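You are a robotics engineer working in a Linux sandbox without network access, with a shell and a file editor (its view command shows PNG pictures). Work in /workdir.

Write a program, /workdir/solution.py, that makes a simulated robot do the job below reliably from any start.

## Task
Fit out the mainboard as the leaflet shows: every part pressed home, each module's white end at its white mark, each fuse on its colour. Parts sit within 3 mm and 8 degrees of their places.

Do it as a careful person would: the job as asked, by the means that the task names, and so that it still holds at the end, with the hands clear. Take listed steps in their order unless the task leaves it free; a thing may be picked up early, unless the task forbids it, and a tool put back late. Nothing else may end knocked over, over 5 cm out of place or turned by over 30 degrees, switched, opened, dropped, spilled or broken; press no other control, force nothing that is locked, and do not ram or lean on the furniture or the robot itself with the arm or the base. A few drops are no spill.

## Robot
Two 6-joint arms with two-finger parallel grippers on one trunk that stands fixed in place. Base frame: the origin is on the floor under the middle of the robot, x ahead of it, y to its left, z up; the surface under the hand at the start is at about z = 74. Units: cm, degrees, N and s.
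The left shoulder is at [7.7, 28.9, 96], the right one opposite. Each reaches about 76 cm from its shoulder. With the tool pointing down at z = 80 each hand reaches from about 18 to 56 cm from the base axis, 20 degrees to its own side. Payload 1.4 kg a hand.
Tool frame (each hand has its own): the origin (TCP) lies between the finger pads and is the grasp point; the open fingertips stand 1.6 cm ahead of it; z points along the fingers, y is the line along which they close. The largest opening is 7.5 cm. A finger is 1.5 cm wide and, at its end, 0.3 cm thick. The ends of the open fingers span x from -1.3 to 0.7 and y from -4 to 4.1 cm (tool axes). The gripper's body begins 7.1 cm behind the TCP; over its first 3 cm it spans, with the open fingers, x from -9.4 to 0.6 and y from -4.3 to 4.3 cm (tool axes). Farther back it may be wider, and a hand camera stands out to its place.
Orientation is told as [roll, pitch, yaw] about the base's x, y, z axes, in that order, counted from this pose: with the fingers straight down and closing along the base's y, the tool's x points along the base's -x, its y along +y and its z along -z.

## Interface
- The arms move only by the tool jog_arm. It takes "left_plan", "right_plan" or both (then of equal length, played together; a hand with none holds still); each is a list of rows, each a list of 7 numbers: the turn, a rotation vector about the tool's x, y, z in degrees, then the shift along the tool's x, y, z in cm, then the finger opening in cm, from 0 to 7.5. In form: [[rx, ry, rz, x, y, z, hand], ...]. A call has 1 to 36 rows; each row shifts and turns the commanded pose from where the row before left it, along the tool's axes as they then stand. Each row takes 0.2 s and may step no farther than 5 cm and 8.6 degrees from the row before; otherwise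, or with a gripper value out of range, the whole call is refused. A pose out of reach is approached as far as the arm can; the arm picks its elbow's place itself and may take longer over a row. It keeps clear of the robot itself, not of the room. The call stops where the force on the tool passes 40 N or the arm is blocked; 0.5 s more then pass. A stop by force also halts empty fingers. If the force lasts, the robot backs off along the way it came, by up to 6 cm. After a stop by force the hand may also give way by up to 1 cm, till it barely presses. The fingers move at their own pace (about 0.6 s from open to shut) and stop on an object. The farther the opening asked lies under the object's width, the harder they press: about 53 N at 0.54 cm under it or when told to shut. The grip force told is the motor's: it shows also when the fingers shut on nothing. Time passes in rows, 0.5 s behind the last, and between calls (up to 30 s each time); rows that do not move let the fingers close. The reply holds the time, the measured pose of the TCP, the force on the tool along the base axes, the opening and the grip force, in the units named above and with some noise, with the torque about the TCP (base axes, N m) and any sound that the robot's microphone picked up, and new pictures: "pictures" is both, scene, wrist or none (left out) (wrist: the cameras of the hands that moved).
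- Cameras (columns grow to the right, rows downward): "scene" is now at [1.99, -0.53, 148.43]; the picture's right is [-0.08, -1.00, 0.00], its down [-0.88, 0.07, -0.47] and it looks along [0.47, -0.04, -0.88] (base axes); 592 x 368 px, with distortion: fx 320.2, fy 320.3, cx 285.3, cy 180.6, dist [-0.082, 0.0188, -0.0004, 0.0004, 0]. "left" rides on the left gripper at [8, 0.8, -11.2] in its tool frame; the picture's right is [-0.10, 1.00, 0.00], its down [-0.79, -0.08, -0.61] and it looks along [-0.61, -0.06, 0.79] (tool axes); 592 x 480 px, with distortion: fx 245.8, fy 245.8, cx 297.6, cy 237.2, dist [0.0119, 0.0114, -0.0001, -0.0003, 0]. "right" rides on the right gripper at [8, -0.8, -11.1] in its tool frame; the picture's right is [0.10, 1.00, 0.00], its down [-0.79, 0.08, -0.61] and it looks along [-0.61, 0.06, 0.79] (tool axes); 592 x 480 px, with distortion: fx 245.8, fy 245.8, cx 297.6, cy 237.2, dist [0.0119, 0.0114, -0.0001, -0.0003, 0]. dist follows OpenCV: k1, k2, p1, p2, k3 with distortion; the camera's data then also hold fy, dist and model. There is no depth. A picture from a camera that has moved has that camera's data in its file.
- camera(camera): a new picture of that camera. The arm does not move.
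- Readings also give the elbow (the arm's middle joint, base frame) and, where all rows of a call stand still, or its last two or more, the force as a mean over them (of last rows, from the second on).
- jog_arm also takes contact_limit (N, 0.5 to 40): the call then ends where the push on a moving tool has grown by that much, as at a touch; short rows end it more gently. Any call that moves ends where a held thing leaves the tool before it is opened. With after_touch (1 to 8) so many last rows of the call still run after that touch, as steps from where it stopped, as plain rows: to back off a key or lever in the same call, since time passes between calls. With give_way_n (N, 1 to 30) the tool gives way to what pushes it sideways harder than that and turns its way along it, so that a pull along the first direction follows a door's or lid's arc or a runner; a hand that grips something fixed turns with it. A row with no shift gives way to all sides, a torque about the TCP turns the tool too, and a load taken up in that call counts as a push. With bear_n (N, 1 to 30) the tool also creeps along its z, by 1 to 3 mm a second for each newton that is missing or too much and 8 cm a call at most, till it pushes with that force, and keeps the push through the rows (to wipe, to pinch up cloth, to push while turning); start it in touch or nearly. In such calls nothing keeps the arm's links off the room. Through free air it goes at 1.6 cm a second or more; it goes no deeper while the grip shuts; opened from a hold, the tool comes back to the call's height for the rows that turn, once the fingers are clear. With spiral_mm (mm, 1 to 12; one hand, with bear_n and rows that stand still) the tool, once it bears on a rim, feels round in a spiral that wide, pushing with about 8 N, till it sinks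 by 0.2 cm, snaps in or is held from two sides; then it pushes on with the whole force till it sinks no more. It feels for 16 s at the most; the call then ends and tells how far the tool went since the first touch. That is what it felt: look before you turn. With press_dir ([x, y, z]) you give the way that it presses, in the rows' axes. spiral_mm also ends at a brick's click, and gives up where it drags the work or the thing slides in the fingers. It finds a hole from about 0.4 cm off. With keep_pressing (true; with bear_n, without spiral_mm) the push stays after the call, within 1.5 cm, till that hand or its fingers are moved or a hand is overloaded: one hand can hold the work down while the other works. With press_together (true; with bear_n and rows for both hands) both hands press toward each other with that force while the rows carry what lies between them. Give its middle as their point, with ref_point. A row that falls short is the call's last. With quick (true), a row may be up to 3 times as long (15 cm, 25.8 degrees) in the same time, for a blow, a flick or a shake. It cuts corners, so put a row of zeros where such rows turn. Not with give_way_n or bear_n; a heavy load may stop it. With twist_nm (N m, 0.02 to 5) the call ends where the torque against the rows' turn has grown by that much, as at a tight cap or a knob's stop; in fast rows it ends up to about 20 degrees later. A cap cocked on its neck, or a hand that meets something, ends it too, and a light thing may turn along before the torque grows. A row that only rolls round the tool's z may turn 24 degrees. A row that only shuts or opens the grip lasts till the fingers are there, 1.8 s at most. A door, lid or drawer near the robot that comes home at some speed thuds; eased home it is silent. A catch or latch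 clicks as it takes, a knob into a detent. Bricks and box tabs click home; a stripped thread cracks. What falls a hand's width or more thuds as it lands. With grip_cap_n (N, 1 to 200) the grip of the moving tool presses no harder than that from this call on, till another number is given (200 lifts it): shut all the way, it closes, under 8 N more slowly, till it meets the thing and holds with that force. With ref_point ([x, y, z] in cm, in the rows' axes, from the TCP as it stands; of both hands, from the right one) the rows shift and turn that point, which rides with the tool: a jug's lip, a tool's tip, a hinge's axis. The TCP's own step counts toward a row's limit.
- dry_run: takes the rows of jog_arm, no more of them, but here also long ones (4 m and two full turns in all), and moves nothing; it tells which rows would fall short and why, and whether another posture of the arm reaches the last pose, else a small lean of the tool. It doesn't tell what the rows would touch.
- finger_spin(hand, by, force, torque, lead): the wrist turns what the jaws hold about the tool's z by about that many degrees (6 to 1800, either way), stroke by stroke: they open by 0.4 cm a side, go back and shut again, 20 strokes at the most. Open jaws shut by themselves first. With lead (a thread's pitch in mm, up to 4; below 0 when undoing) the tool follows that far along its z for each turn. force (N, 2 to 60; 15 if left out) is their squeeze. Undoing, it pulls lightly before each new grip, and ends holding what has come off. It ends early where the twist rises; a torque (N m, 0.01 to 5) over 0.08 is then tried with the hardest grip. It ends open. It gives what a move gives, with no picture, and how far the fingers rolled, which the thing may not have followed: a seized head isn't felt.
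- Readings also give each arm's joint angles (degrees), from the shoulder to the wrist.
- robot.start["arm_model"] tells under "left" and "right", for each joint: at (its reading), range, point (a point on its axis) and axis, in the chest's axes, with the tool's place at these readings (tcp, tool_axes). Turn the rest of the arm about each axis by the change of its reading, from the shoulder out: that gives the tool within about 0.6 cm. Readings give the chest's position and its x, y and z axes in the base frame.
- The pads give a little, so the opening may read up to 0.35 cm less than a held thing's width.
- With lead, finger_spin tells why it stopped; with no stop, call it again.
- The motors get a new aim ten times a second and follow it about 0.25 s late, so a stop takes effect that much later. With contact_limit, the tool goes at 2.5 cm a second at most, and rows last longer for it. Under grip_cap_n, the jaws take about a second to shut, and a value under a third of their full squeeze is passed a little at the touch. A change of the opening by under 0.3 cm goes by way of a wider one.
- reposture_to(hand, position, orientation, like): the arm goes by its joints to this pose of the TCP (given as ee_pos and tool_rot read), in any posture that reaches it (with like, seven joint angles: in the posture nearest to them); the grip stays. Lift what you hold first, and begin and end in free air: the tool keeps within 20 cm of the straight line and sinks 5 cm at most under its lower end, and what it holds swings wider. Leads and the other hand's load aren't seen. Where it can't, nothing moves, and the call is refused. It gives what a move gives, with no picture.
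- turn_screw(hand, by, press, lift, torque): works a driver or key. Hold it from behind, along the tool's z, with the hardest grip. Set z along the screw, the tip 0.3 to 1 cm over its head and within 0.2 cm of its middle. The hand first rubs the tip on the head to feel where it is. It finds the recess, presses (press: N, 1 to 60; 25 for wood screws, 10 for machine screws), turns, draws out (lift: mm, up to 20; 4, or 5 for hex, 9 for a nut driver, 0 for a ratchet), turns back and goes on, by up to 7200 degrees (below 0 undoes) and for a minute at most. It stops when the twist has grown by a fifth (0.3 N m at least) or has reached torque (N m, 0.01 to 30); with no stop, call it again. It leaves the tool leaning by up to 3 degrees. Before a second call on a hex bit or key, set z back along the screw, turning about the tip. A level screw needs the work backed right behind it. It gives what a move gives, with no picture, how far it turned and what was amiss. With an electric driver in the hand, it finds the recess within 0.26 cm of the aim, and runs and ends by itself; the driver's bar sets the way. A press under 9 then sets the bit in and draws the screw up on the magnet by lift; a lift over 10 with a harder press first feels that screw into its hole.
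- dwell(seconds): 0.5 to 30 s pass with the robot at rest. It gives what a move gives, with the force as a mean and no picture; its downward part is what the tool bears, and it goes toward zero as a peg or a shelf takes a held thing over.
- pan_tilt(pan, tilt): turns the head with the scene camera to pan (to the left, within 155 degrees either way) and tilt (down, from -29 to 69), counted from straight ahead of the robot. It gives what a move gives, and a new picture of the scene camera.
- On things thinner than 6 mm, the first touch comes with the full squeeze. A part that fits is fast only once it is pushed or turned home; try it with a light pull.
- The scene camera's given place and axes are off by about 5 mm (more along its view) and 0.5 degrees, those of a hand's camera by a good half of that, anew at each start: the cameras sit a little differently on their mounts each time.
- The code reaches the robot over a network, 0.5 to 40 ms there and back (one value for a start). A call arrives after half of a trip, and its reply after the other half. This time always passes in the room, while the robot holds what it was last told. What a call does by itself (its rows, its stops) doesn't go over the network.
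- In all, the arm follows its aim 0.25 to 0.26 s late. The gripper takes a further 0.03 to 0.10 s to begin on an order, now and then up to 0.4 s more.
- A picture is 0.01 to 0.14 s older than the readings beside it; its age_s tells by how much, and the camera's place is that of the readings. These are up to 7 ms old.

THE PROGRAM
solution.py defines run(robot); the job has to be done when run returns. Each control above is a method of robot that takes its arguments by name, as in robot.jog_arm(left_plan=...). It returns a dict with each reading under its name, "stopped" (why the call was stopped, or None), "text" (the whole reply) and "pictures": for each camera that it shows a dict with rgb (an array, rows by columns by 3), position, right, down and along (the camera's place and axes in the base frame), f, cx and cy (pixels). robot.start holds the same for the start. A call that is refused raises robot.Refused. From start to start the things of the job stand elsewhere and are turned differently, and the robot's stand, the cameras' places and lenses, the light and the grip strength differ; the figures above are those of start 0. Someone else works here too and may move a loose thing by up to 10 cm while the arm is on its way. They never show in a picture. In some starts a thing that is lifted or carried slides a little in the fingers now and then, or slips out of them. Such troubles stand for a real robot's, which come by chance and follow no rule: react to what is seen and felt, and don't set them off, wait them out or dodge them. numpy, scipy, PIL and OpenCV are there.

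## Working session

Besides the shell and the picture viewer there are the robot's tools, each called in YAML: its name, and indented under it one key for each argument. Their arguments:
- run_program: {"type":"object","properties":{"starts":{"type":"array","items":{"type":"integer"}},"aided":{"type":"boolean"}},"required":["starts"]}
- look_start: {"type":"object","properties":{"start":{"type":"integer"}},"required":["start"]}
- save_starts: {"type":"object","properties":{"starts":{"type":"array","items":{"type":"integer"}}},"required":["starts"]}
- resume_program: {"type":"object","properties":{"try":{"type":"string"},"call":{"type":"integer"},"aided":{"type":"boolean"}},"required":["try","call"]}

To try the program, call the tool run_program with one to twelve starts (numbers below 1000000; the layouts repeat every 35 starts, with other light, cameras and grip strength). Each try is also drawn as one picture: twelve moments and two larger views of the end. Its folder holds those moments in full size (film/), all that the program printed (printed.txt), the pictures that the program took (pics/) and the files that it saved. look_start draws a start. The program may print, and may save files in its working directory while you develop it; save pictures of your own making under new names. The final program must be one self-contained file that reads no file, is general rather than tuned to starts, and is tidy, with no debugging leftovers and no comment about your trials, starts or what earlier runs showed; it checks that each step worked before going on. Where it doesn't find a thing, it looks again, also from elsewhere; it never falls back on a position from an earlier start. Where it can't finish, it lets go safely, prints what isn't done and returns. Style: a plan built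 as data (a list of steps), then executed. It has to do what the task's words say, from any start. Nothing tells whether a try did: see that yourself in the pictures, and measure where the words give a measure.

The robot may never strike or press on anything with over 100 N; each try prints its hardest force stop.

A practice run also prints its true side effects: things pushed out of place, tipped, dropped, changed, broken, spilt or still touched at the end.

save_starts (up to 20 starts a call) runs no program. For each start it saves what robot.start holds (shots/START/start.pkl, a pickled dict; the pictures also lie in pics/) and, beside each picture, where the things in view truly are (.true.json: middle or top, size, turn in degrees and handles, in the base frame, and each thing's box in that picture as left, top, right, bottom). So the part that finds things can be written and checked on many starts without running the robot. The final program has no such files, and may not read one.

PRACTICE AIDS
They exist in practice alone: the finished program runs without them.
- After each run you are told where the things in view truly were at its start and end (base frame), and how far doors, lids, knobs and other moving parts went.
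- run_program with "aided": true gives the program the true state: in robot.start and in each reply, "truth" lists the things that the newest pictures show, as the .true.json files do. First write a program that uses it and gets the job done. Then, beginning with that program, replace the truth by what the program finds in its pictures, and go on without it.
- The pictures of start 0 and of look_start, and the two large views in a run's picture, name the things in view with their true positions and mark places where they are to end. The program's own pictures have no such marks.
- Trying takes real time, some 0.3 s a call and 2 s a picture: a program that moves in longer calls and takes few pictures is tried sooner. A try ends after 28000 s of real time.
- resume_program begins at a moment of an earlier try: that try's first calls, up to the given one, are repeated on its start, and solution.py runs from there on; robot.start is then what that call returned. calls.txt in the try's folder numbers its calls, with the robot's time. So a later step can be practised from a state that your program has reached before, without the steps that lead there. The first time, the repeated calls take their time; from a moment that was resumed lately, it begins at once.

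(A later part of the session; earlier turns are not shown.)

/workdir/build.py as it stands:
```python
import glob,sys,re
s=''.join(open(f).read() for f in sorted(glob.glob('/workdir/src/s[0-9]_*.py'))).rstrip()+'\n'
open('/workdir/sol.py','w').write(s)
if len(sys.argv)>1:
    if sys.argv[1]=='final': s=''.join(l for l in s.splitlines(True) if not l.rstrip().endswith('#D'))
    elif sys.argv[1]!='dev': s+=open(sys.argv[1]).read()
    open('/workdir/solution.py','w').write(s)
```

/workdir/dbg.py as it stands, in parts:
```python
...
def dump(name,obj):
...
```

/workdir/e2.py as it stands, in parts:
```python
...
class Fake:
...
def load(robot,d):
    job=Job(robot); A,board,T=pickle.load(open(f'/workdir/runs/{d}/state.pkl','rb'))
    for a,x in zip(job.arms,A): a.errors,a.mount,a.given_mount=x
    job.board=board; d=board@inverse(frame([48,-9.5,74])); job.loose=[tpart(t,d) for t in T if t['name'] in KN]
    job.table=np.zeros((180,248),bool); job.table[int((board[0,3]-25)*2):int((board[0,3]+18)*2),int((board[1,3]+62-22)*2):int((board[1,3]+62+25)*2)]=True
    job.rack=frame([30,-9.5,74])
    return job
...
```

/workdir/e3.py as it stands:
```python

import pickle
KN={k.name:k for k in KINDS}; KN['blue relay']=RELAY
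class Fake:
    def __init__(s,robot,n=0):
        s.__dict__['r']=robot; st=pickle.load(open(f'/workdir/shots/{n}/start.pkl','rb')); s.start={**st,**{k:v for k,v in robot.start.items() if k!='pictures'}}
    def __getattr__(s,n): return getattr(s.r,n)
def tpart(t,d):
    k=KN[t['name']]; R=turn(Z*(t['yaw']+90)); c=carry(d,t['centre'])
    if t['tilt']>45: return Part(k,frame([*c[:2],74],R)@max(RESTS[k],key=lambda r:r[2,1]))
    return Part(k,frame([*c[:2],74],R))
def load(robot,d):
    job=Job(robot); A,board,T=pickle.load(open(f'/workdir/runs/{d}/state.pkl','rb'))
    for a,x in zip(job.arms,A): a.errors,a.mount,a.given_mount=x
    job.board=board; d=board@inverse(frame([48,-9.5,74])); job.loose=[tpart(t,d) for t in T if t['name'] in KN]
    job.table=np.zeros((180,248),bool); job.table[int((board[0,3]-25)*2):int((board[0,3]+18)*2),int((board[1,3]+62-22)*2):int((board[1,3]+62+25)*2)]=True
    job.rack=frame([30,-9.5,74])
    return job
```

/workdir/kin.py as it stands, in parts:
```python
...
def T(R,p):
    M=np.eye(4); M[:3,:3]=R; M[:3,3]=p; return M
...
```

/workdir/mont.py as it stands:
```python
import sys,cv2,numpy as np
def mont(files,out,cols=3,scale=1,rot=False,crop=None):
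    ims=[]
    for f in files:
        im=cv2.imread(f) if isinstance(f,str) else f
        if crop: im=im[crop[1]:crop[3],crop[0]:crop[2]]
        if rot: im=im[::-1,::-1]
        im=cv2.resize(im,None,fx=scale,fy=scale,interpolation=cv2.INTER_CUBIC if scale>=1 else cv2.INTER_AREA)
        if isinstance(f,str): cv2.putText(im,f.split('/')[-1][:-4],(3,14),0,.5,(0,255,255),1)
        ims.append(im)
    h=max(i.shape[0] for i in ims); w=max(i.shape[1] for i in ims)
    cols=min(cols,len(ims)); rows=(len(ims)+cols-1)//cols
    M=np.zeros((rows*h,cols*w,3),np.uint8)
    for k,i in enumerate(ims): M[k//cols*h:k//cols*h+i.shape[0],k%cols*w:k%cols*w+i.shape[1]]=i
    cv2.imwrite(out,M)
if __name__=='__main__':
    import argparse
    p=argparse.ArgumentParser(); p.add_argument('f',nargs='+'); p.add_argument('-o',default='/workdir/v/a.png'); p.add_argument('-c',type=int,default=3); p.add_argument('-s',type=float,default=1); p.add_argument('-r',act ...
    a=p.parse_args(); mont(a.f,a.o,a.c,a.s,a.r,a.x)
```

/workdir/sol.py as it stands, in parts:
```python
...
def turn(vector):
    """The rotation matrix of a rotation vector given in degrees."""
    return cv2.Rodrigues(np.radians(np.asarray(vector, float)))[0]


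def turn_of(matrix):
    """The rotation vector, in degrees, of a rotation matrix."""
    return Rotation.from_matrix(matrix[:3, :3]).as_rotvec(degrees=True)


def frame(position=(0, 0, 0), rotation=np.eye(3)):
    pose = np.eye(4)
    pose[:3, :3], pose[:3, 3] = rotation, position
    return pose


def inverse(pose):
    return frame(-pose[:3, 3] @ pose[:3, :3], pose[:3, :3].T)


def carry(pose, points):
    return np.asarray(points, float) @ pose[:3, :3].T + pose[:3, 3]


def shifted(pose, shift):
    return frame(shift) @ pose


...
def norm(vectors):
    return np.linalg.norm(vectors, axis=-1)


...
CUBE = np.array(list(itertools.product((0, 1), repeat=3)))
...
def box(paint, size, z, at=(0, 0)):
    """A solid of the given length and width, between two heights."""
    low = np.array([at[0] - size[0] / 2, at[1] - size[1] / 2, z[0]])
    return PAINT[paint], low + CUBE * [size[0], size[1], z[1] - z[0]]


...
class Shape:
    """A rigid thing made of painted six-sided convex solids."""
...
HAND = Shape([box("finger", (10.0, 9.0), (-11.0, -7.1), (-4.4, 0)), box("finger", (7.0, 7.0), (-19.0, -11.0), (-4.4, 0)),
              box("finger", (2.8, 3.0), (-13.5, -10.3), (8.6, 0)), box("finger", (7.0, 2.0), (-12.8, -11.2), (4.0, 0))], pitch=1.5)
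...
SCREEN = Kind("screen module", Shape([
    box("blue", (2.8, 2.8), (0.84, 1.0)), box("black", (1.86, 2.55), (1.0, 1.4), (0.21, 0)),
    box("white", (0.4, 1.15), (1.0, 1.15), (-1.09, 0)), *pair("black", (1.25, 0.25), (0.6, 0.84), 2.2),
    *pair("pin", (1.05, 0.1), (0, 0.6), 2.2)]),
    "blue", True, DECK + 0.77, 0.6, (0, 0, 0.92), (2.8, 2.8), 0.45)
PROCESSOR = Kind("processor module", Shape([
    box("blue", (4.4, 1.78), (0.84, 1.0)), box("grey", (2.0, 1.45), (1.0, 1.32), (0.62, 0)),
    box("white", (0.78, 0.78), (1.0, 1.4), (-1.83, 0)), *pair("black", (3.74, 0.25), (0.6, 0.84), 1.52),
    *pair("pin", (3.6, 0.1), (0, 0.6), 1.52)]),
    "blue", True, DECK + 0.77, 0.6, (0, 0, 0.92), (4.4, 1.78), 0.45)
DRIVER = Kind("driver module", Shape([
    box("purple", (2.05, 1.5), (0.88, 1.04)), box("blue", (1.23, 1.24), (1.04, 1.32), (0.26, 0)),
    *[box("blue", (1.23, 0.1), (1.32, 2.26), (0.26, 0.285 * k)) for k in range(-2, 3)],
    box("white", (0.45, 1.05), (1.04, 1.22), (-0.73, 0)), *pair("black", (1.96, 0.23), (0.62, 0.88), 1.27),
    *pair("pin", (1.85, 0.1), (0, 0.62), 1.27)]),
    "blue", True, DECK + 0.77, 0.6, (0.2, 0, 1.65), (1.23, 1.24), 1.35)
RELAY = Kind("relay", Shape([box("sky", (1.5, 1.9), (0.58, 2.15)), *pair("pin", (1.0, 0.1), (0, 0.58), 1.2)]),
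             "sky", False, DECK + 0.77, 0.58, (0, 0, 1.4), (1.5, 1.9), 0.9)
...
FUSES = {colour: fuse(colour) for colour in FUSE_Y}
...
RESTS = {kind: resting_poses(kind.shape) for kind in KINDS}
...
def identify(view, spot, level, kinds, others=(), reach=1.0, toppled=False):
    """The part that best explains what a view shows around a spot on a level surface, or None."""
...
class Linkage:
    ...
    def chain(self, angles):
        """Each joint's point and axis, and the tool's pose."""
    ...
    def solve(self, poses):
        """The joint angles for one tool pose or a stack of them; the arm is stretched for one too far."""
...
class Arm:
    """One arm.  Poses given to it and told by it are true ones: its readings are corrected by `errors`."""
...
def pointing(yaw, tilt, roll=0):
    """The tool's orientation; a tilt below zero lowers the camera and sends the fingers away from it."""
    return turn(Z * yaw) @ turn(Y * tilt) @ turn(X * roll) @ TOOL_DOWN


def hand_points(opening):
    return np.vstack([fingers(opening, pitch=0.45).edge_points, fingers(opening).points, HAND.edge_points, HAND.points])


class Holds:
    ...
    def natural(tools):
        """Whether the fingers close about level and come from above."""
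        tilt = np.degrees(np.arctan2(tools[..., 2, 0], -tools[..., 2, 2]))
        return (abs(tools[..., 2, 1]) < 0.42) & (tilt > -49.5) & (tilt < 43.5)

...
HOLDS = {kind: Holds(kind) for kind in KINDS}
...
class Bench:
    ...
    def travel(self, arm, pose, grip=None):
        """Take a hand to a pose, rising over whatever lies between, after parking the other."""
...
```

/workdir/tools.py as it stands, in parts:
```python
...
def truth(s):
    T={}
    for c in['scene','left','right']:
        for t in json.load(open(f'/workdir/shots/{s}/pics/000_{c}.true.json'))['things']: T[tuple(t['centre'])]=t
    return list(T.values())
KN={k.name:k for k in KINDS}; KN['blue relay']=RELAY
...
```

```bash
cd /workdir && rm runs/021_start0/out.txt; sed -n 180,198p runs/020_start0/log.txt | cut -c1-230; python3 -c "
from tools import *
class R: start=pickle.load(open('shots/0/start.pkl','rb'))
for s in ('left','right'):
    a=Arm(R,s); print(a.linkage.points, a.linkage.end[:3,3])
for n in (3,7,12,20,25,29):
    R.start=pickle.load(open(f'shots/{n}/start.pkl','rb')); a=Arm(R,'left'); print(n,a.linkage.points[0],R.start['chest position'],a.read[:3,3],R.start['right_ee_pos'])
print([k for k in R.start])
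"
```

```text
180 camera {'camera': 'right'} t None 0.8s
181 r 36 [  30.9     4.93 -172.66   10.58   -0.35    6.39] g5.10 {} -> [30.19, -6.37, 80.4] [6.8, -10.1, 87.9] F [4.8, 3.6, -1.6] g 5.14 0.1 None t 383.8 4.3s []
182 r 19 [  2.66  10.48 -68.54  -6.89  -1.39  -0.08] g5.10 {} -> [27.22, 0.32, 81.25] [-2.9, 0.2, 156.7] F [0.5, 1.8, -0.8] g 5.14 0.1 None t 388.1 2.2s []
183 camera {'camera': 'right'} t None 1.3s
184 r 5 [ 1.32 -0.28  2.43 -0.31  0.54  3.89] g3.50 {} -> [27.16, 0.16, 80.23] [-3.5, 0.2, 156.2] F [0.9, 2.3, 0.5] g 3.51 0.0 None t 389.3 0.6s []
185 camera {'camera': 'right'} t None 0.9s
186 r 9 [-1.02 -0.25  1.58 -0.77  1.37  5.46] g3.50 {} -> [26.95, 0.5, 78.57] [-4.5, 0.5, 155.7] F [-0.8, -0.7, 0.6] g 3.51 0.0 None t 390.4 0.6s []
187 camera {'camera': 'right'} t None 0.7s
188 r 4 [ 2.31  1.15 -0.92  0.33 -1.11 -2.75] g3.50 {} -> [27.47, 0.99, 80.86] [-6.4, 1.6, 156.1] F [0.7, 0.1, -1.6] g 3.51 0.1 None t 392.0 0.8s []
189 r 9 [-3.5  -1.76  0.7  -0.87  2.53  5.62] g3.50 {} -> [27.18, 0.65, 79.38] [-5.9, 1.5, 156.0] F [-0.1, 0.4, 0.7] g 3.51 0.1 None t 392.9 0.5s []
190 camera {'camera': 'right'} t None 0.7s
191 r 3 [ 1.87  1.85  0.14  0.28 -1.1  -2.27] g3.50 {} -> [27.56, 0.98, 81.15] [-7.1, 2.8, 155.9] F [0.5, 0.1, -0.7] g 3.51 0.1 None t 394.2 0.6s []
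192 r 10 [-4.3  -2.22  0.8  -1.13  2.61  6.03] g3.50 {} -> [27.32, 0.89, 80.24] [-7.1, 2.7, 155.2] F [0.9, -0.8, 0.9] g 3.51 0.1 None t 395.1 0.5s []
193 camera {'camera': 'right'} t None 0.7s
194 r 4 [ 2.96  1.03  0.57  0.45 -1.11 -2.69] g3.50 {} -> [27.72, 1.46, 82.68] [-9.5, 3.6, 154.7] F [1.4, 3.0, -1.5] g 3.51 0.1 None t 396.6 0.7s []
195 r 1 [0. 0. 0. 0. 0. 0.] g3.50 {} -> [27.7, 1.46, 82.66] [-9.4, 3.6, 154.7] F [0.4, 0.9, -1.2] g 3.51 0.1 None t 397.4 0.4s []
196 r 1 [0. 0. 0. 0. 0. 0.] g0.00 {} -> [27.69, 1.42, 82.65] [-9.3, 3.6, 154.7] F [0.0, -1.0, -0.9] g 0.01 40.8 None t 398.3 0.4s []
197 r 5 [ 0.    0.    0.    0.19 -0.44 -2.98] g0.00 {} -> [27.64, 1.31, 85.53] [-9.1, 3.5, 154.6] F [-0.3, 0.2, -3.9] g 0.01 40.7 None t 399.9 0.8s []
198 camera {'camera': 'right'} t None 0.8s
[[  5.98  30.    91.89]
 [  7.98  30.    95.98]
 [  7.98  30.   122.38]
 [ 32.48  30.   128.38]
 [ 36.43  30.   120.98]
 [ 32.48  30.   117.45]] [ 28.08  30.   104.36]
[[  5.98 -30.    91.89]
 [  7.98 -30.    95.98]
 [  7.98 -30.   122.38]
 [ 32.48 -29.99 128.38]
 [ 36.43 -29.99 120.98]
 [ 32.47 -29.99 117.45]] [ 28.08 -30.   104.36]
3 [ 5.99 29.98 91.92] [-0.01, -0.02, 96.01] [32.21 22.46 96.19] [30.88, -12.73, 96.23]
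7 [ 6.   29.99 91.9 ] [0.0, -0.01, 95.99] [32.16  9.56 96.2 ] [33.58, -20.62, 96.18]
12 [ 6.01 30.   91.91] [0.01, -0.0, 96.0] [28.83 42.18 95.96] [32.78, -22.0, 96.19]
20 [ 5.99 30.02 91.91] [-0.01, 0.02, 96.0] [30.65 29.07 96.28] [30.26, -38.49, 95.66]
25 [ 6.01 30.   91.91] [0.01, 0.0, 96.0] [27.05 45.07 95.97] [29.32, -15.99, 101.35]
29 [ 5.99 30.   91.92] [0.0, -0.0, 96.01] [33.8  19.99 96.2 ] [31.21, -11.99, 96.21]
['stopped', 'text', 'time', 'left_ee_pos', 'left_tool_rot', 'left_ft_force', 'left_moment', 'left_finger_gap', 'left_finger_force', 'left_joint angles', 'left_elbow', 'right_ee_pos', 'right_tool_rot', 'right_ft_force', 'right_moment', 'right_finger_gap', 'right_finger_force', 'right_joint angles', 'right_elbow', 'chest position', 'chest axes', 'head pan, tilt', 'pictures', 'arm_model']
```

```bash
cd /workdir && cp e3.py e2.py && cat >> e2.py <<'E'
def run(robot):
    robot=Rec(Fake(robot)); job=load(robot,'010_start0'); D=[]; rng=np.random.default_rng(0)
    arm=job.arms[1]; job.travel(arm,frame((32,-15,97),pointing(45,0)))
    L=arm.linkage; q0=L.solve(arm.aim); n=0
    while n<420:
        p=frame((rng.uniform(15,34),rng.uniform(-42,18),75.6),pointing(rng.uniform(-180,180),rng.choice([0,0,rng.uniform(-48,42)])))
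        q=L.solve(p)
        if np.minimum(q-L.limits[:,0],L.limits[:,1]-q).min()<4 or q[2]<25 or carry(p,HAND.points)[:,0].min()<4 or carry(p,HAND.points)[:,0].min()>24: continue
        q1=L.solve(shifted(p,Z*18))
        if np.minimum(q1-L.limits[:,0],L.limits[:,1]-q1).min()<2: continue
        path=[arm.aim]+[L.chain(q0+s*(q1-q0))[2] for s in np.linspace(0,1,7)[1:]]+[p]
        rows=[[*map(float,turn_of(s)),*map(float,s[:3,3]),3.0] for s in (inverse(a)@b for a,b in zip(path,path[1:]))]
        r=robot.dry_run(right_plan=rows); D.append((p,r['text'])); n+=1
    pickle.dump(D,open('dry.pkl','wb'))
E
python3 build.py e2.py
```

```text
(no output)
```

resume_program:
  try: "runs/010_start0"
  call: 33

```text
start 0: the program ran to its end; ended at 120 s after 421 calls; force stops 0; side effects: none; picture: runs/022_start0/film.png
truly, at the start (base frame, cm): processor module middle [52.2, 13.4, 74.7], turned -124.0 degrees; screen module middle [61.5, -5.0, 74.7], turned -133.0 degrees; driver module middle [30.0, 5.6, 75.1], turned -116.0 degrees; driver module middle [32.9, -0.3, 75.1], turned 141.0 degrees; driver module middle [54.1, 5.0, 75.1], turned 29.0 degrees; driver module middle [40.1, 15.0, 75.1], turned 148.0 degrees; driver module middle [59.5, 5.5, 75.1], turned -15.0 degrees; blue relay middle [48.8, -29.7, 75.1], turned 111.0 degrees; blue relay middle [42.5, -31.6, 75.1], turned -102.0 degrees; red fuse middle [24.9, 2.3, 74.2], turned 3.0 degrees; blue fuse middle [35.6, -13.5, 74.2], turned -106.0 degrees; yellow fuse middle [27.3, -1.5, 74.2], turned -25.0 degrees; terminal plug middle [30.4, 9.5, 75.0], turned -19.0 degrees; terminal plug middle [27.1, -28.2, 75.0], turned -34.0 degrees; terminal plug middle [34.9, -18.4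, 75.0], turned 13.0 degrees; terminal plug middle [60.0, -16.2, 75.0], turned 12.0 degrees
truly, at the end (base frame, cm): processor module middle [52.2, 13.4, 74.7], turned -124.0 degrees; screen module middle [61.5, -5.0, 74.7], turned -133.0 degrees; driver module middle [30.0, 5.6, 75.1], turned -116.0 degrees; driver module middle [32.9, -0.3, 75.1], turned 141.0 degrees; driver module middle [54.1, 5.0, 75.1], turned 29.0 degrees; driver module middle [40.1, 15.0, 75.1], turned 148.0 degrees; driver module middle [59.5, 5.5, 75.1], turned -15.0 degrees; blue relay middle [48.8, -29.7, 75.1], turned 111.0 degrees; blue relay middle [42.5, -31.6, 75.1], turned -102.0 degrees; red fuse middle [24.9, 2.3, 74.2], turned 3.0 degrees; blue fuse middle [35.6, -13.5, 74.2], turned -106.0 degrees; yellow fuse middle [27.3, -1.5, 74.2], turned -25.0 degrees; terminal plug middle [30.4, 9.5, 75.0], turned -19.0 degrees; terminal plug middle [27.1, -28.2, 75.0], turned -34.0 degrees; terminal plug middle [34.9, -18.4, 75.0], turned 13.0 degrees; terminal plug middle [60.0, -16.2, 75.0], turned 12.0 degrees
```

```bash
cd /workdir && cat > y1.py <<'E'
from tools import *
import re,collections
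D=pickle.load(open('runs/022_start0/dry.pkl','rb'))
C=collections.Counter(re.sub(r'[-\d.]+','N',t.split(';')[0])+t[28:35] for p,t in D); print(C)
corners=(CUBE*[10,15,3.5]+[-9.4,-7.5,-10.6])
rows=[]
for p,t in D:
    m=re.search(r'row 7: (.*?); short by ([\d.]+) cm',t); ok='every row' in t
    if not ok and not m: continue
    s=float(m[2]) if m else 0
    q=shifted(p,Z*s); c=carry(q,corners); c=c[c[:,0].argmin()]; cam=carry(q,[8.6,0,-12]); wr=carry(q,[-4.4,0,-17])
    rows.append([s,*c,*cam,*wr,*p[:2,3]])
rows=np.array(rows); pickle.dump(rows,open('/tmp/rows.pkl','wb'))
b=rows[rows[:,0]>0]; print(len(b)); print(b[np.argsort(-np.minimum(b[:,1],b[:,4]))][:40].round(1))
g=rows[rows[:,0]==0]; print(g[np.argsort(g[:,1])][:12].round(1)); print(g[np.argsort(g[:,4])][:8].round(1))
E
python3 y1.py
```

```text
Counter({'every row is in reach': 225, "right hand would fall short: row N (row N: the arm would meet the robot's body row 7 ": 192, "right hand would fall short: row N, N (row N: the arm would meet the robot's body row 6,": 3})
192
[[  1.8  19.9 -33.   87.3  18.1 -22.2  86.   26.6 -28.6  94.9  27.6 -29.4]
 [ 11.4  16.9 -33.7  93.1  19.7 -26.  101.8  29.3 -35.4  98.   19.6 -25.8]
 [  6.9  18.    2.4  90.6  16.7  12.7  86.8  22.6   8.3  98.7  28.    4.3]
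 [  9.4  16.3 -29.3  91.7  17.1 -19.5  86.8  20.7 -23.1  99.8  27.4 -29.9]
 [  4.   20.2 -44.4  89.   15.8 -34.5  87.   24.8 -38.2  96.9  27.6 -39.4]
 [  6.8  18.  -16.8  90.9  15.5 -27.1  87.6  22.4 -22.9  99.   27.3 -19.9]
 [  4.9  15.5 -15.   91.1  34.8 -12.6  92.5  22.3  -9.1  97.5  26.5 -10.3]
 [  1.1  21.1  -9.1  87.1  15.5   0.4  87.3  27.1  -3.1  94.2  25.3  -2.6]
 [  7.8  17.7   2.1  91.4  15.4  -8.   87.7  21.6  -4.3  99.6  27.5  -0.8]
 [ 12.2  16.4  -6.   94.6  15.2 -15.3 102.1  27.3  -8.4 102.   18.4 -13.5]
 [  5.6  22.8 -25.6  90.1  15.2 -18.   87.3  23.9 -18.1  98.1  28.6 -18.1]
 [  3.6  15.2 -22.5  89.8  15.4 -11.6  91.2  24.1 -21.3  96.2  21.2 -18. ]
 [  1.9  15.   -2.8  88.1  26.4 -18.6  89.5  23.5  -6.   94.5  24.5 -10.2]
 [  1.1  19.7  -5.8  87.1  14.9   4.1  87.2  26.1  -0.3  94.2  24.6   0.3]
 [  5.6  14.9  -6.6  91.8  15.3   4.3  93.2  23.9  -5.4  98.2  21.   -2.1]
 [  4.5  14.9 -11.1  90.7  28.8 -24.8  92.1  23.8 -12.8  97.1  25.5 -16.9]
 [  5.9  14.8 -18.3  92.1  15.3  -7.4  93.5  23.7 -17.3  98.5  20.9 -13.9]
 [  3.5  14.7   7.4  88.5  34.8   6.7  88.3  24.6  11.2  96.7  24.2  11.4]
 [  5.2  14.7   1.4  90.7  20.3  -8.1  89.6  22.6   2.5  98.3  22.8   3.5]
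 [  6.5  14.7 -27.5  92.7  15.6 -38.4  94.1  23.7 -28.3  99.1  20.9 -31.7]
 [  3.8  14.6 -22.3  89.5  20.6 -13.   88.7  22.5 -24.1  97.   22.6 -24.4]
 [  5.9  14.6 -39.4  92.1  18.9 -49.5  93.5  23.3 -37.3  98.5  21.8 -41.4]
 [  9.5  20.8   3.5  92.   14.5  -4.2  87.1  19.8  -4.  100.   29.2  -3.7]
 [  6.6  14.5 -34.1  92.8  15.7 -23.2  94.2  23.5 -33.6  99.2  20.9 -30.1]
 [  4.3  14.5 -48.8  90.5  22.7 -31.2  91.9  22.2 -44.1  96.9  22.3 -39.8]
 [  5.4  14.4 -21.2  91.6  21.3 -12.6  93.   22.3 -25.6  98.   22.  -21.2]
 [  6.2  14.4  -9.8  92.4  16.6   1.   93.8  23.4 -10.1  98.8  21.1  -6.3]
 [  7.1  14.3 -10.4  93.3  15.3   0.5  94.7  23.3  -9.7  99.7  20.6  -6.3]
 [ 11.7  14.3 -32.4  94.   19.  -40.3 101.8  24.7 -27.6 101.1  20.2 -37.6]
 [  5.4  14.2   7.4  91.6  31.1  -2.4  93.   23.2   8.   98.   25.9   4.4]
 [  5.8  14.2 -15.6  91.8  18.7  -5.5  92.3  22.7 -17.2  98.8  21.9 -15. ]
 [  6.4  15.   -1.4  92.6  14.2 -12.3  94.   23.7  -3.5  99.   20.5  -6.5]
 [ 12.1  14.1 -19.1  94.3  16.8 -10.6 102.3  25.5 -21.4 100.9  18.3 -12.3]
 [ 12.   14.1 -32.9  93.5  16.  -25.  102.3  26.7 -32.7  98.   15.2 -24.4]
 [  7.6  14.  -32.4  91.   24.4 -16.9  97.   22.  -30.6  98.5  23.5 -22.1]
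 [  5.5  13.9  -3.   91.7  30.5 -13.4  93.1  23.   -2.8  98.1  25.5  -6.4]
 [  5.1  16.4 -44.8  89.8  13.9 -34.3  87.3  21.6 -39.2  97.8  25.1 -41.3]
 [  6.7  13.8 -11.   92.9  23.7 -27.8  94.3  21.9 -14.9  99.3  22.5 -19.3]
 [  5.6  13.7  -6.8  91.8  28.1 -20.   93.2  22.6  -8.2  98.2  24.5 -12.2]
 [ 10.9  13.8 -23.5  97.1  13.7 -34.5  98.5  22.7 -25.1 103.5  19.7 -28.3]]
[[  0.   14.4 -39.6  80.3  30.9 -36.2  90.3  20.1 -44.7  88.3  29.6 -37.2]
 [  0.   14.7   7.9  83.2  20.6  -0.5  79.   22.    5.9  91.3  23.6  13.6]
 [  0.   14.8 -49.4  86.2  22.9 -31.7  87.6  22.5 -44.7  92.6  22.6 -40.3]
 [  0.   14.9 -28.9  86.2  19.9 -19.1  87.6  23.4 -31.6  92.6  22.2 -27.4]
 [  0.   15.3  -0.6  86.2  20.4 -10.4  87.6  23.9   2.2  92.6  22.7  -2.1]
 [  0.   15.4  -3.9  86.2  14.2 -14.8  87.6  24.1  -6.4  92.6  20.8  -9.3]
 [  0.   15.5  -9.7  82.1  22.8 -14.5  90.3  23.2  -0.7  88.2  22.9 -12.9]
 [  0.   15.5  14.6  86.2  26.2  -1.7  87.6  23.8  11.1  92.6  24.6   6.8]
 [  0.   15.5  -3.3  86.2  29.6 -16.8  87.6  24.4  -4.9  92.6  26.2  -8.9]
 [  0.   15.5 -27.7  86.2  13.2 -38.4  87.6  23.9 -31.   92.6  20.3 -33.5]
 [  0.   15.5 -46.5  86.2  28.9 -32.3  87.6  24.3 -44.5  92.6  25.9 -40.3]
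 [  0.   15.6 -23.8  86.2  32.9 -32.7  87.6  24.5 -22.8  92.6  27.4 -26.1]]
[[  0.   18.2 -11.9  86.2  10.4  -4.3  87.6  23.4  -4.5  92.6  19.   -4.4]
 [  0.   17.1 -19.5  86.2  11.3 -10.2  87.6  23.9 -13.5  92.6  19.6 -12.4]
 [  0.   18.7   7.5  86.2  11.3  -0.6  87.6  24.3   0.4  92.6  19.9   0.1]
 [  0.   16.2  11.5  86.2  11.8   1.5  87.6  23.7   6.6  92.6  19.7   4.9]
 [  0.   19.9 -18.8  86.2  12.  -11.2  87.6  25.  -11.4  92.6  20.6 -11.3]
 [  0.   19.9 -32.7  86.2  12.6 -24.5  87.6  25.5 -25.7  92.6  21.2 -25.3]
 [  0.   19.8  -6.4  86.2  12.6   1.9  87.6  25.5   0.6  92.6  21.2   1. ]
 [  0.   15.9 -33.2  86.2  12.6 -43.7  87.6  24.  -37.3  92.6  20.1 -39.5]]
```

```bash
cd /workdir && cat > y1.py <<'E'
from tools import *
import re,collections
D=pickle.load(open('runs/022_start0/dry.pkl','rb'))
S=[]
for p,t in D:
    m=re.search(r'row 7: (.*?); short by ([\d.]+) cm',t); ok='every row' in t
    if ok or m: S.append((p,float(m[2]) if m else 0))
s=np.array([x[1] for x in S])
for name,pts in (('hand',hand_points(3)),('hand+palm',np.vstack([hand_points(3),Shape([box('finger',(5,15),(-9.5,-7.1),(-5,0))],1.5).edge_points]))):
  W=np.array([carry(p,pts) for p,_ in S]); R=[]
  for X0 in np.arange(15,20,.5):
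    for Z0 in np.arange(84,89,.5):
        pr=np.where(W[...,0]<X0,Z0-W[...,2],0).max(1).clip(0); R.append((((pr==0)&(s>0)).sum(),((pr>0)&(s==0)).sum(),X0,Z0,np.abs(pr-s).mean().round(2)))
  print(name,sorted(R,key=lambda r:r[4])[:3],sorted(R,key=lambda r:(r[0],r[1]))[:3],sep='\n')
E
python3 y1.py
```

```text
hand
[(np.int64(0), np.int64(76), np.float64(18.0), np.float64(86.0), np.float64(0.8)), (np.int64(4), np.int64(67), np.float64(17.5), np.float64(86.0), np.float64(0.82)), (np.int64(2), np.int64(21), np.float64(18.0), np.float64(85.5), np.float64(0.84))]
[(np.int64(0), np.int64(76), np.float64(18.0), np.float64(86.0), np.float64(0.8)), (np.int64(0), np.int64(77), np.float64(18.0), np.float64(86.5), np.float64(0.99)), (np.int64(0), np.int64(77), np.float64(18.0), np.float64(87.0), np.float64(1.23))]
hand+palm
[(np.int64(0), np.int64(87), np.float64(17.5), np.float64(86.0), np.float64(0.97)), (np.int64(0), np.int64(96), np.float64(18.0), np.float64(86.0), np.float64(0.99)), (np.int64(1), np.int64(69), np.float64(17.0), np.float64(86.0), np.float64(1.0))]
[(np.int64(0), np.int64(87), np.float64(17.5), np.float64(86.0), np.float64(0.97)), (np.int64(0), np.int64(88), np.float64(17.5), np.float64(86.5), np.float64(1.1)), (np.int64(0), np.int64(88), np.float64(17.5), np.float64(87.0), np.float64(1.3))]
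```

```bash
cd /workdir
cat t5.py; cat t1.py | head -30; python3 - <<'E'
from tools import *
B=pickle.load(open('t1.pkl','rb')); print(type(B), len(B))
E
```

```text
from tools import *
import sys,collections
for k in KINDS[:6]: print(k.name,[p[2,:3].round(2).tolist() for p in RESTS[k]])
print(len(hand_points(3)))
SOCK=[(SCREEN,-4.2,4.3),(PROCESSOR,-4,8.5),*[(DRIVER,1.2,y) for y in AXES_Y],*[(RELAY,x,-.5) for x in RELAY_X],*[(FUSES[c],-4,y) for c,y in FUSE_Y.items()],*[(PLUG,5.55,y) for y in AXES_Y]]
def tpart(t):
    k=KN[t['name']]; R=turn(Z*(t['yaw']+90))
    if t['tilt']>45: return Part(k,frame([*t['centre'][:2],74],R)@max(RESTS[k],key=lambda r:r[2,1]))
    return Part(k,frame([*t['centre'][:2],74],R))
tot=collections.Counter()
for s in range(35):
    class R: start=pickle.load(open(f'shots/{s}/start.pkl','rb'))
    arms=[Arm(R,'left'),Arm(R,'right')]; c=R.start['pictures']['scene']; b=locate_board(View(c,campose(c)),frame([50,0,74]),14); board=frame([*b.pose[:2,3],74])
    if b.share<.6: continue
    parts=[tpart(t) for t in truth(s) if t['name'] in KN]; seated=[]; o=f'{s} {board[:2,3]} '; t0=time.time()
    table=np.zeros((180,248),bool); table[int((board[0,3]-27)*2):int((board[0,3]+18)*2),int((board[1,3]+62-22)*2):int((board[1,3]+62+25)*2)]=True
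    for k,x,y in SOCK:
        c=[p for p in parts if p.kind is k]
        if not c: continue
        p=c[0]; parts.remove(p); seat=board@frame((x,y,k.rim-k.depth)); g=Ground([(BOARD,board)]+[q.thing for q in parts]+seated); spots=free_spots(g,table,board); o+=k.name[0]+':'
        for i in range(5):
            try: a,h,stop,sp=plan_move(p,seat,arms,g,spots,0)
            except Trouble: o+='FAIL'+str(p.middle[:2].round()); break
            o+=a.side[0].upper()+'xy'[HOLDS[k].axes[h]]; T=(sp if stop is None else stop)@HOLDS[k].tools[h]; 
            if stop is None: o+='%d'%round(np.degrees(np.arctan2(T[2,0],-T[2,2]))); break
            p.pose=stop; tot['regrip']+=1
        o+=' '; seated.append((k.shape,seat))
    print(o,'%.0fs'%(time.time()-t0),flush=True)
print(tot)
from tools import *
for k in KINDS[:6]: print(k.name,[p[2,:3].round(2).tolist() for p in RESTS[k]])
out={}
for s in range(36):
    st=pickle.load(open(f'shots/{s}/start.pkl','rb')); t0=time.time()
    c=st['pictures']['scene']; v=View(c,campose(c)); b=locate_board(v,frame([50,0,74]),14,(0,)); o=f'{s} {b.pose[:2,3]} {b.share:.2f}'
    for h in('left','right'):
        c=st['pictures'][h]; tool=frame(st[h+'_ee_pos'],rpy(st[h+'_tool_rot'])); v=View(c,campose(c),[(fingers(7.5),tool),(PALM,tool)])
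        f=locate_board(v,b.pose,4); o+=f' | {f.share:.2f} {f.count}'
        if f.share>.6 and f.count>150: out[s,h]=(v,f.pose)
    print(o,end='\n' if s%2 else '     ')
print(time.time()-t0)
pickle.dump(out,open('t1.pkl','wb'))
<class 'dict'> 69
```

```bash
cd /workdir && cat > y1.py <<'E'
from tools import *
class R: start=pickle.load(open(f'shots/25/start.pkl','rb'))
arms=[Arm(R,'left'),Arm(R,'right')]
for s in range(35):
  for t in truth(s):
    k=KN[t['name']]
    if t['centre'][0]<62: continue
    pose=frame([*t['centre'][:2],74],turn(Z*(t['yaw']+90)))
    if t['tilt']>45: pose=pose@max(RESTS[k],key=lambda r:r[2,1])
    H=HOLDS[k]; tools=pose@H.tools; tools=tools[H.natural(tools)]
    def spare(a,T):
        L=a.linkage; rot=T[...,:3,:3]@L.end[:3,:3].T; q=L.solve(T); back=np.array([L.chain(x)[2] for x in q]); 
        ok=np.minimum(q-L.limits[:,0],L.limits[:,1]-q).min(-1)>4
        return np.where(ok,np.where(q[:,2]>14,q[:,2],-norm(back[:,:3,3]-T[:,:3,3])),-99).max()
    b=max(spare(a,tools) for a in arms)
    if b<45: print(s,t['name'],t['centre'],t['yaw'],'elbow or -short',round(b,1),[round(max(spare(a,frame(pose[:3,3],turn(Z*d))@frame(-pose[:3,3])@tools) for a in arms),1) for d in (-20,-10,10,20)])
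E
python3 y1.py
```

```text
3 terminal plug [68.2, -15.6, 75.0] -122.0 elbow or -short 34.4 [np.float64(59.0), np.float64(50.1), np.float64(51.5), np.float64(60.5)]
25 screen module [70.8, 12.9, 74.7] -140.0 elbow or -short -0.6 [np.float64(-0.6), np.float64(-2.4), np.float64(33.8), np.float64(43.5)]
```

```bash
cd /workdir && python3 - <<'E'
from tools import *
for s in range(35):
    o=[(t['name'][:6],t['centre'],t['yaw'],t['tilt']) for t in truth(s) if ('fuse' in t['name'] and (t['tilt']!=87 or t['centre'][2]>74.25)) or ('fuse' not in t['name'] and t['tilt']>0)]
    if o: print(s,o)
v,b=pickle.load(open('t1.pkl','rb'))[0,'right']
t0=time.time(); p=identify(v,(34,-14),74,[DRIVER,SCREEN,PROCESSOR,FUSES['blue'],RELAY]); print(time.time()-t0,p.kind.name,p.quality)
E
```

```text
1 [('yellow', [21.2, 2.9, 74.4], -2.0, 86)]
2 [('yellow', [30.7, 18.4, 74.6], -109.0, 87)]
4 [('red fu', [34.9, -6.2, 74.4], -161.0, 96)]
7 [('red fu', [32.1, -5.2, 74.5], 10.0, 102)]
10 [('yellow', [22.7, -7.5, 74.4], 5.0, 81)]
11 [('yellow', [30.8, -4.4, 75.5], -93.0, 0)]
12 [('yellow', [24.4, -2.2, 75.0], -109.0, 111)]
13 [('yellow', [34.4, 8.2, 75.0], -135.0, 113)]
18 [('red fu', [27.3, 10.3, 74.4], 3.0, 98)]
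19 [('red fu', [32.2, 1.4, 74.6], -79.0, 87)]
20 [('screen', [54.1, 17.6, 74.7], 27.0, 2), ('red fu', [34.3, 20.1, 74.6], -114.0, 107)]
22 [('red fu', [21.1, -7.2, 74.4], 89.0, 81)]
23 [('blue f', [32.7, 3.8, 74.4], 57.0, 98)]
27 [('blue f', [30.6, -17.9, 74.5], 103.0, 86)]
28 [('yellow', [26.0, 0.2, 74.8], -94.0, 113)]
29 [('yellow', [41.4, -0.2, 74.6], -93.0, 87)]
30 [('yellow', [25.9, 6.4, 75.5], -93.0, 0)]
31 [('yellow', [30.8, 7.0, 75.0], 43.0, 111)]Traceback (most recent call last):
  File "<stdin>", line 6, in <module>
AttributeError: 'NoneType' object has no attribute 'kind'
```

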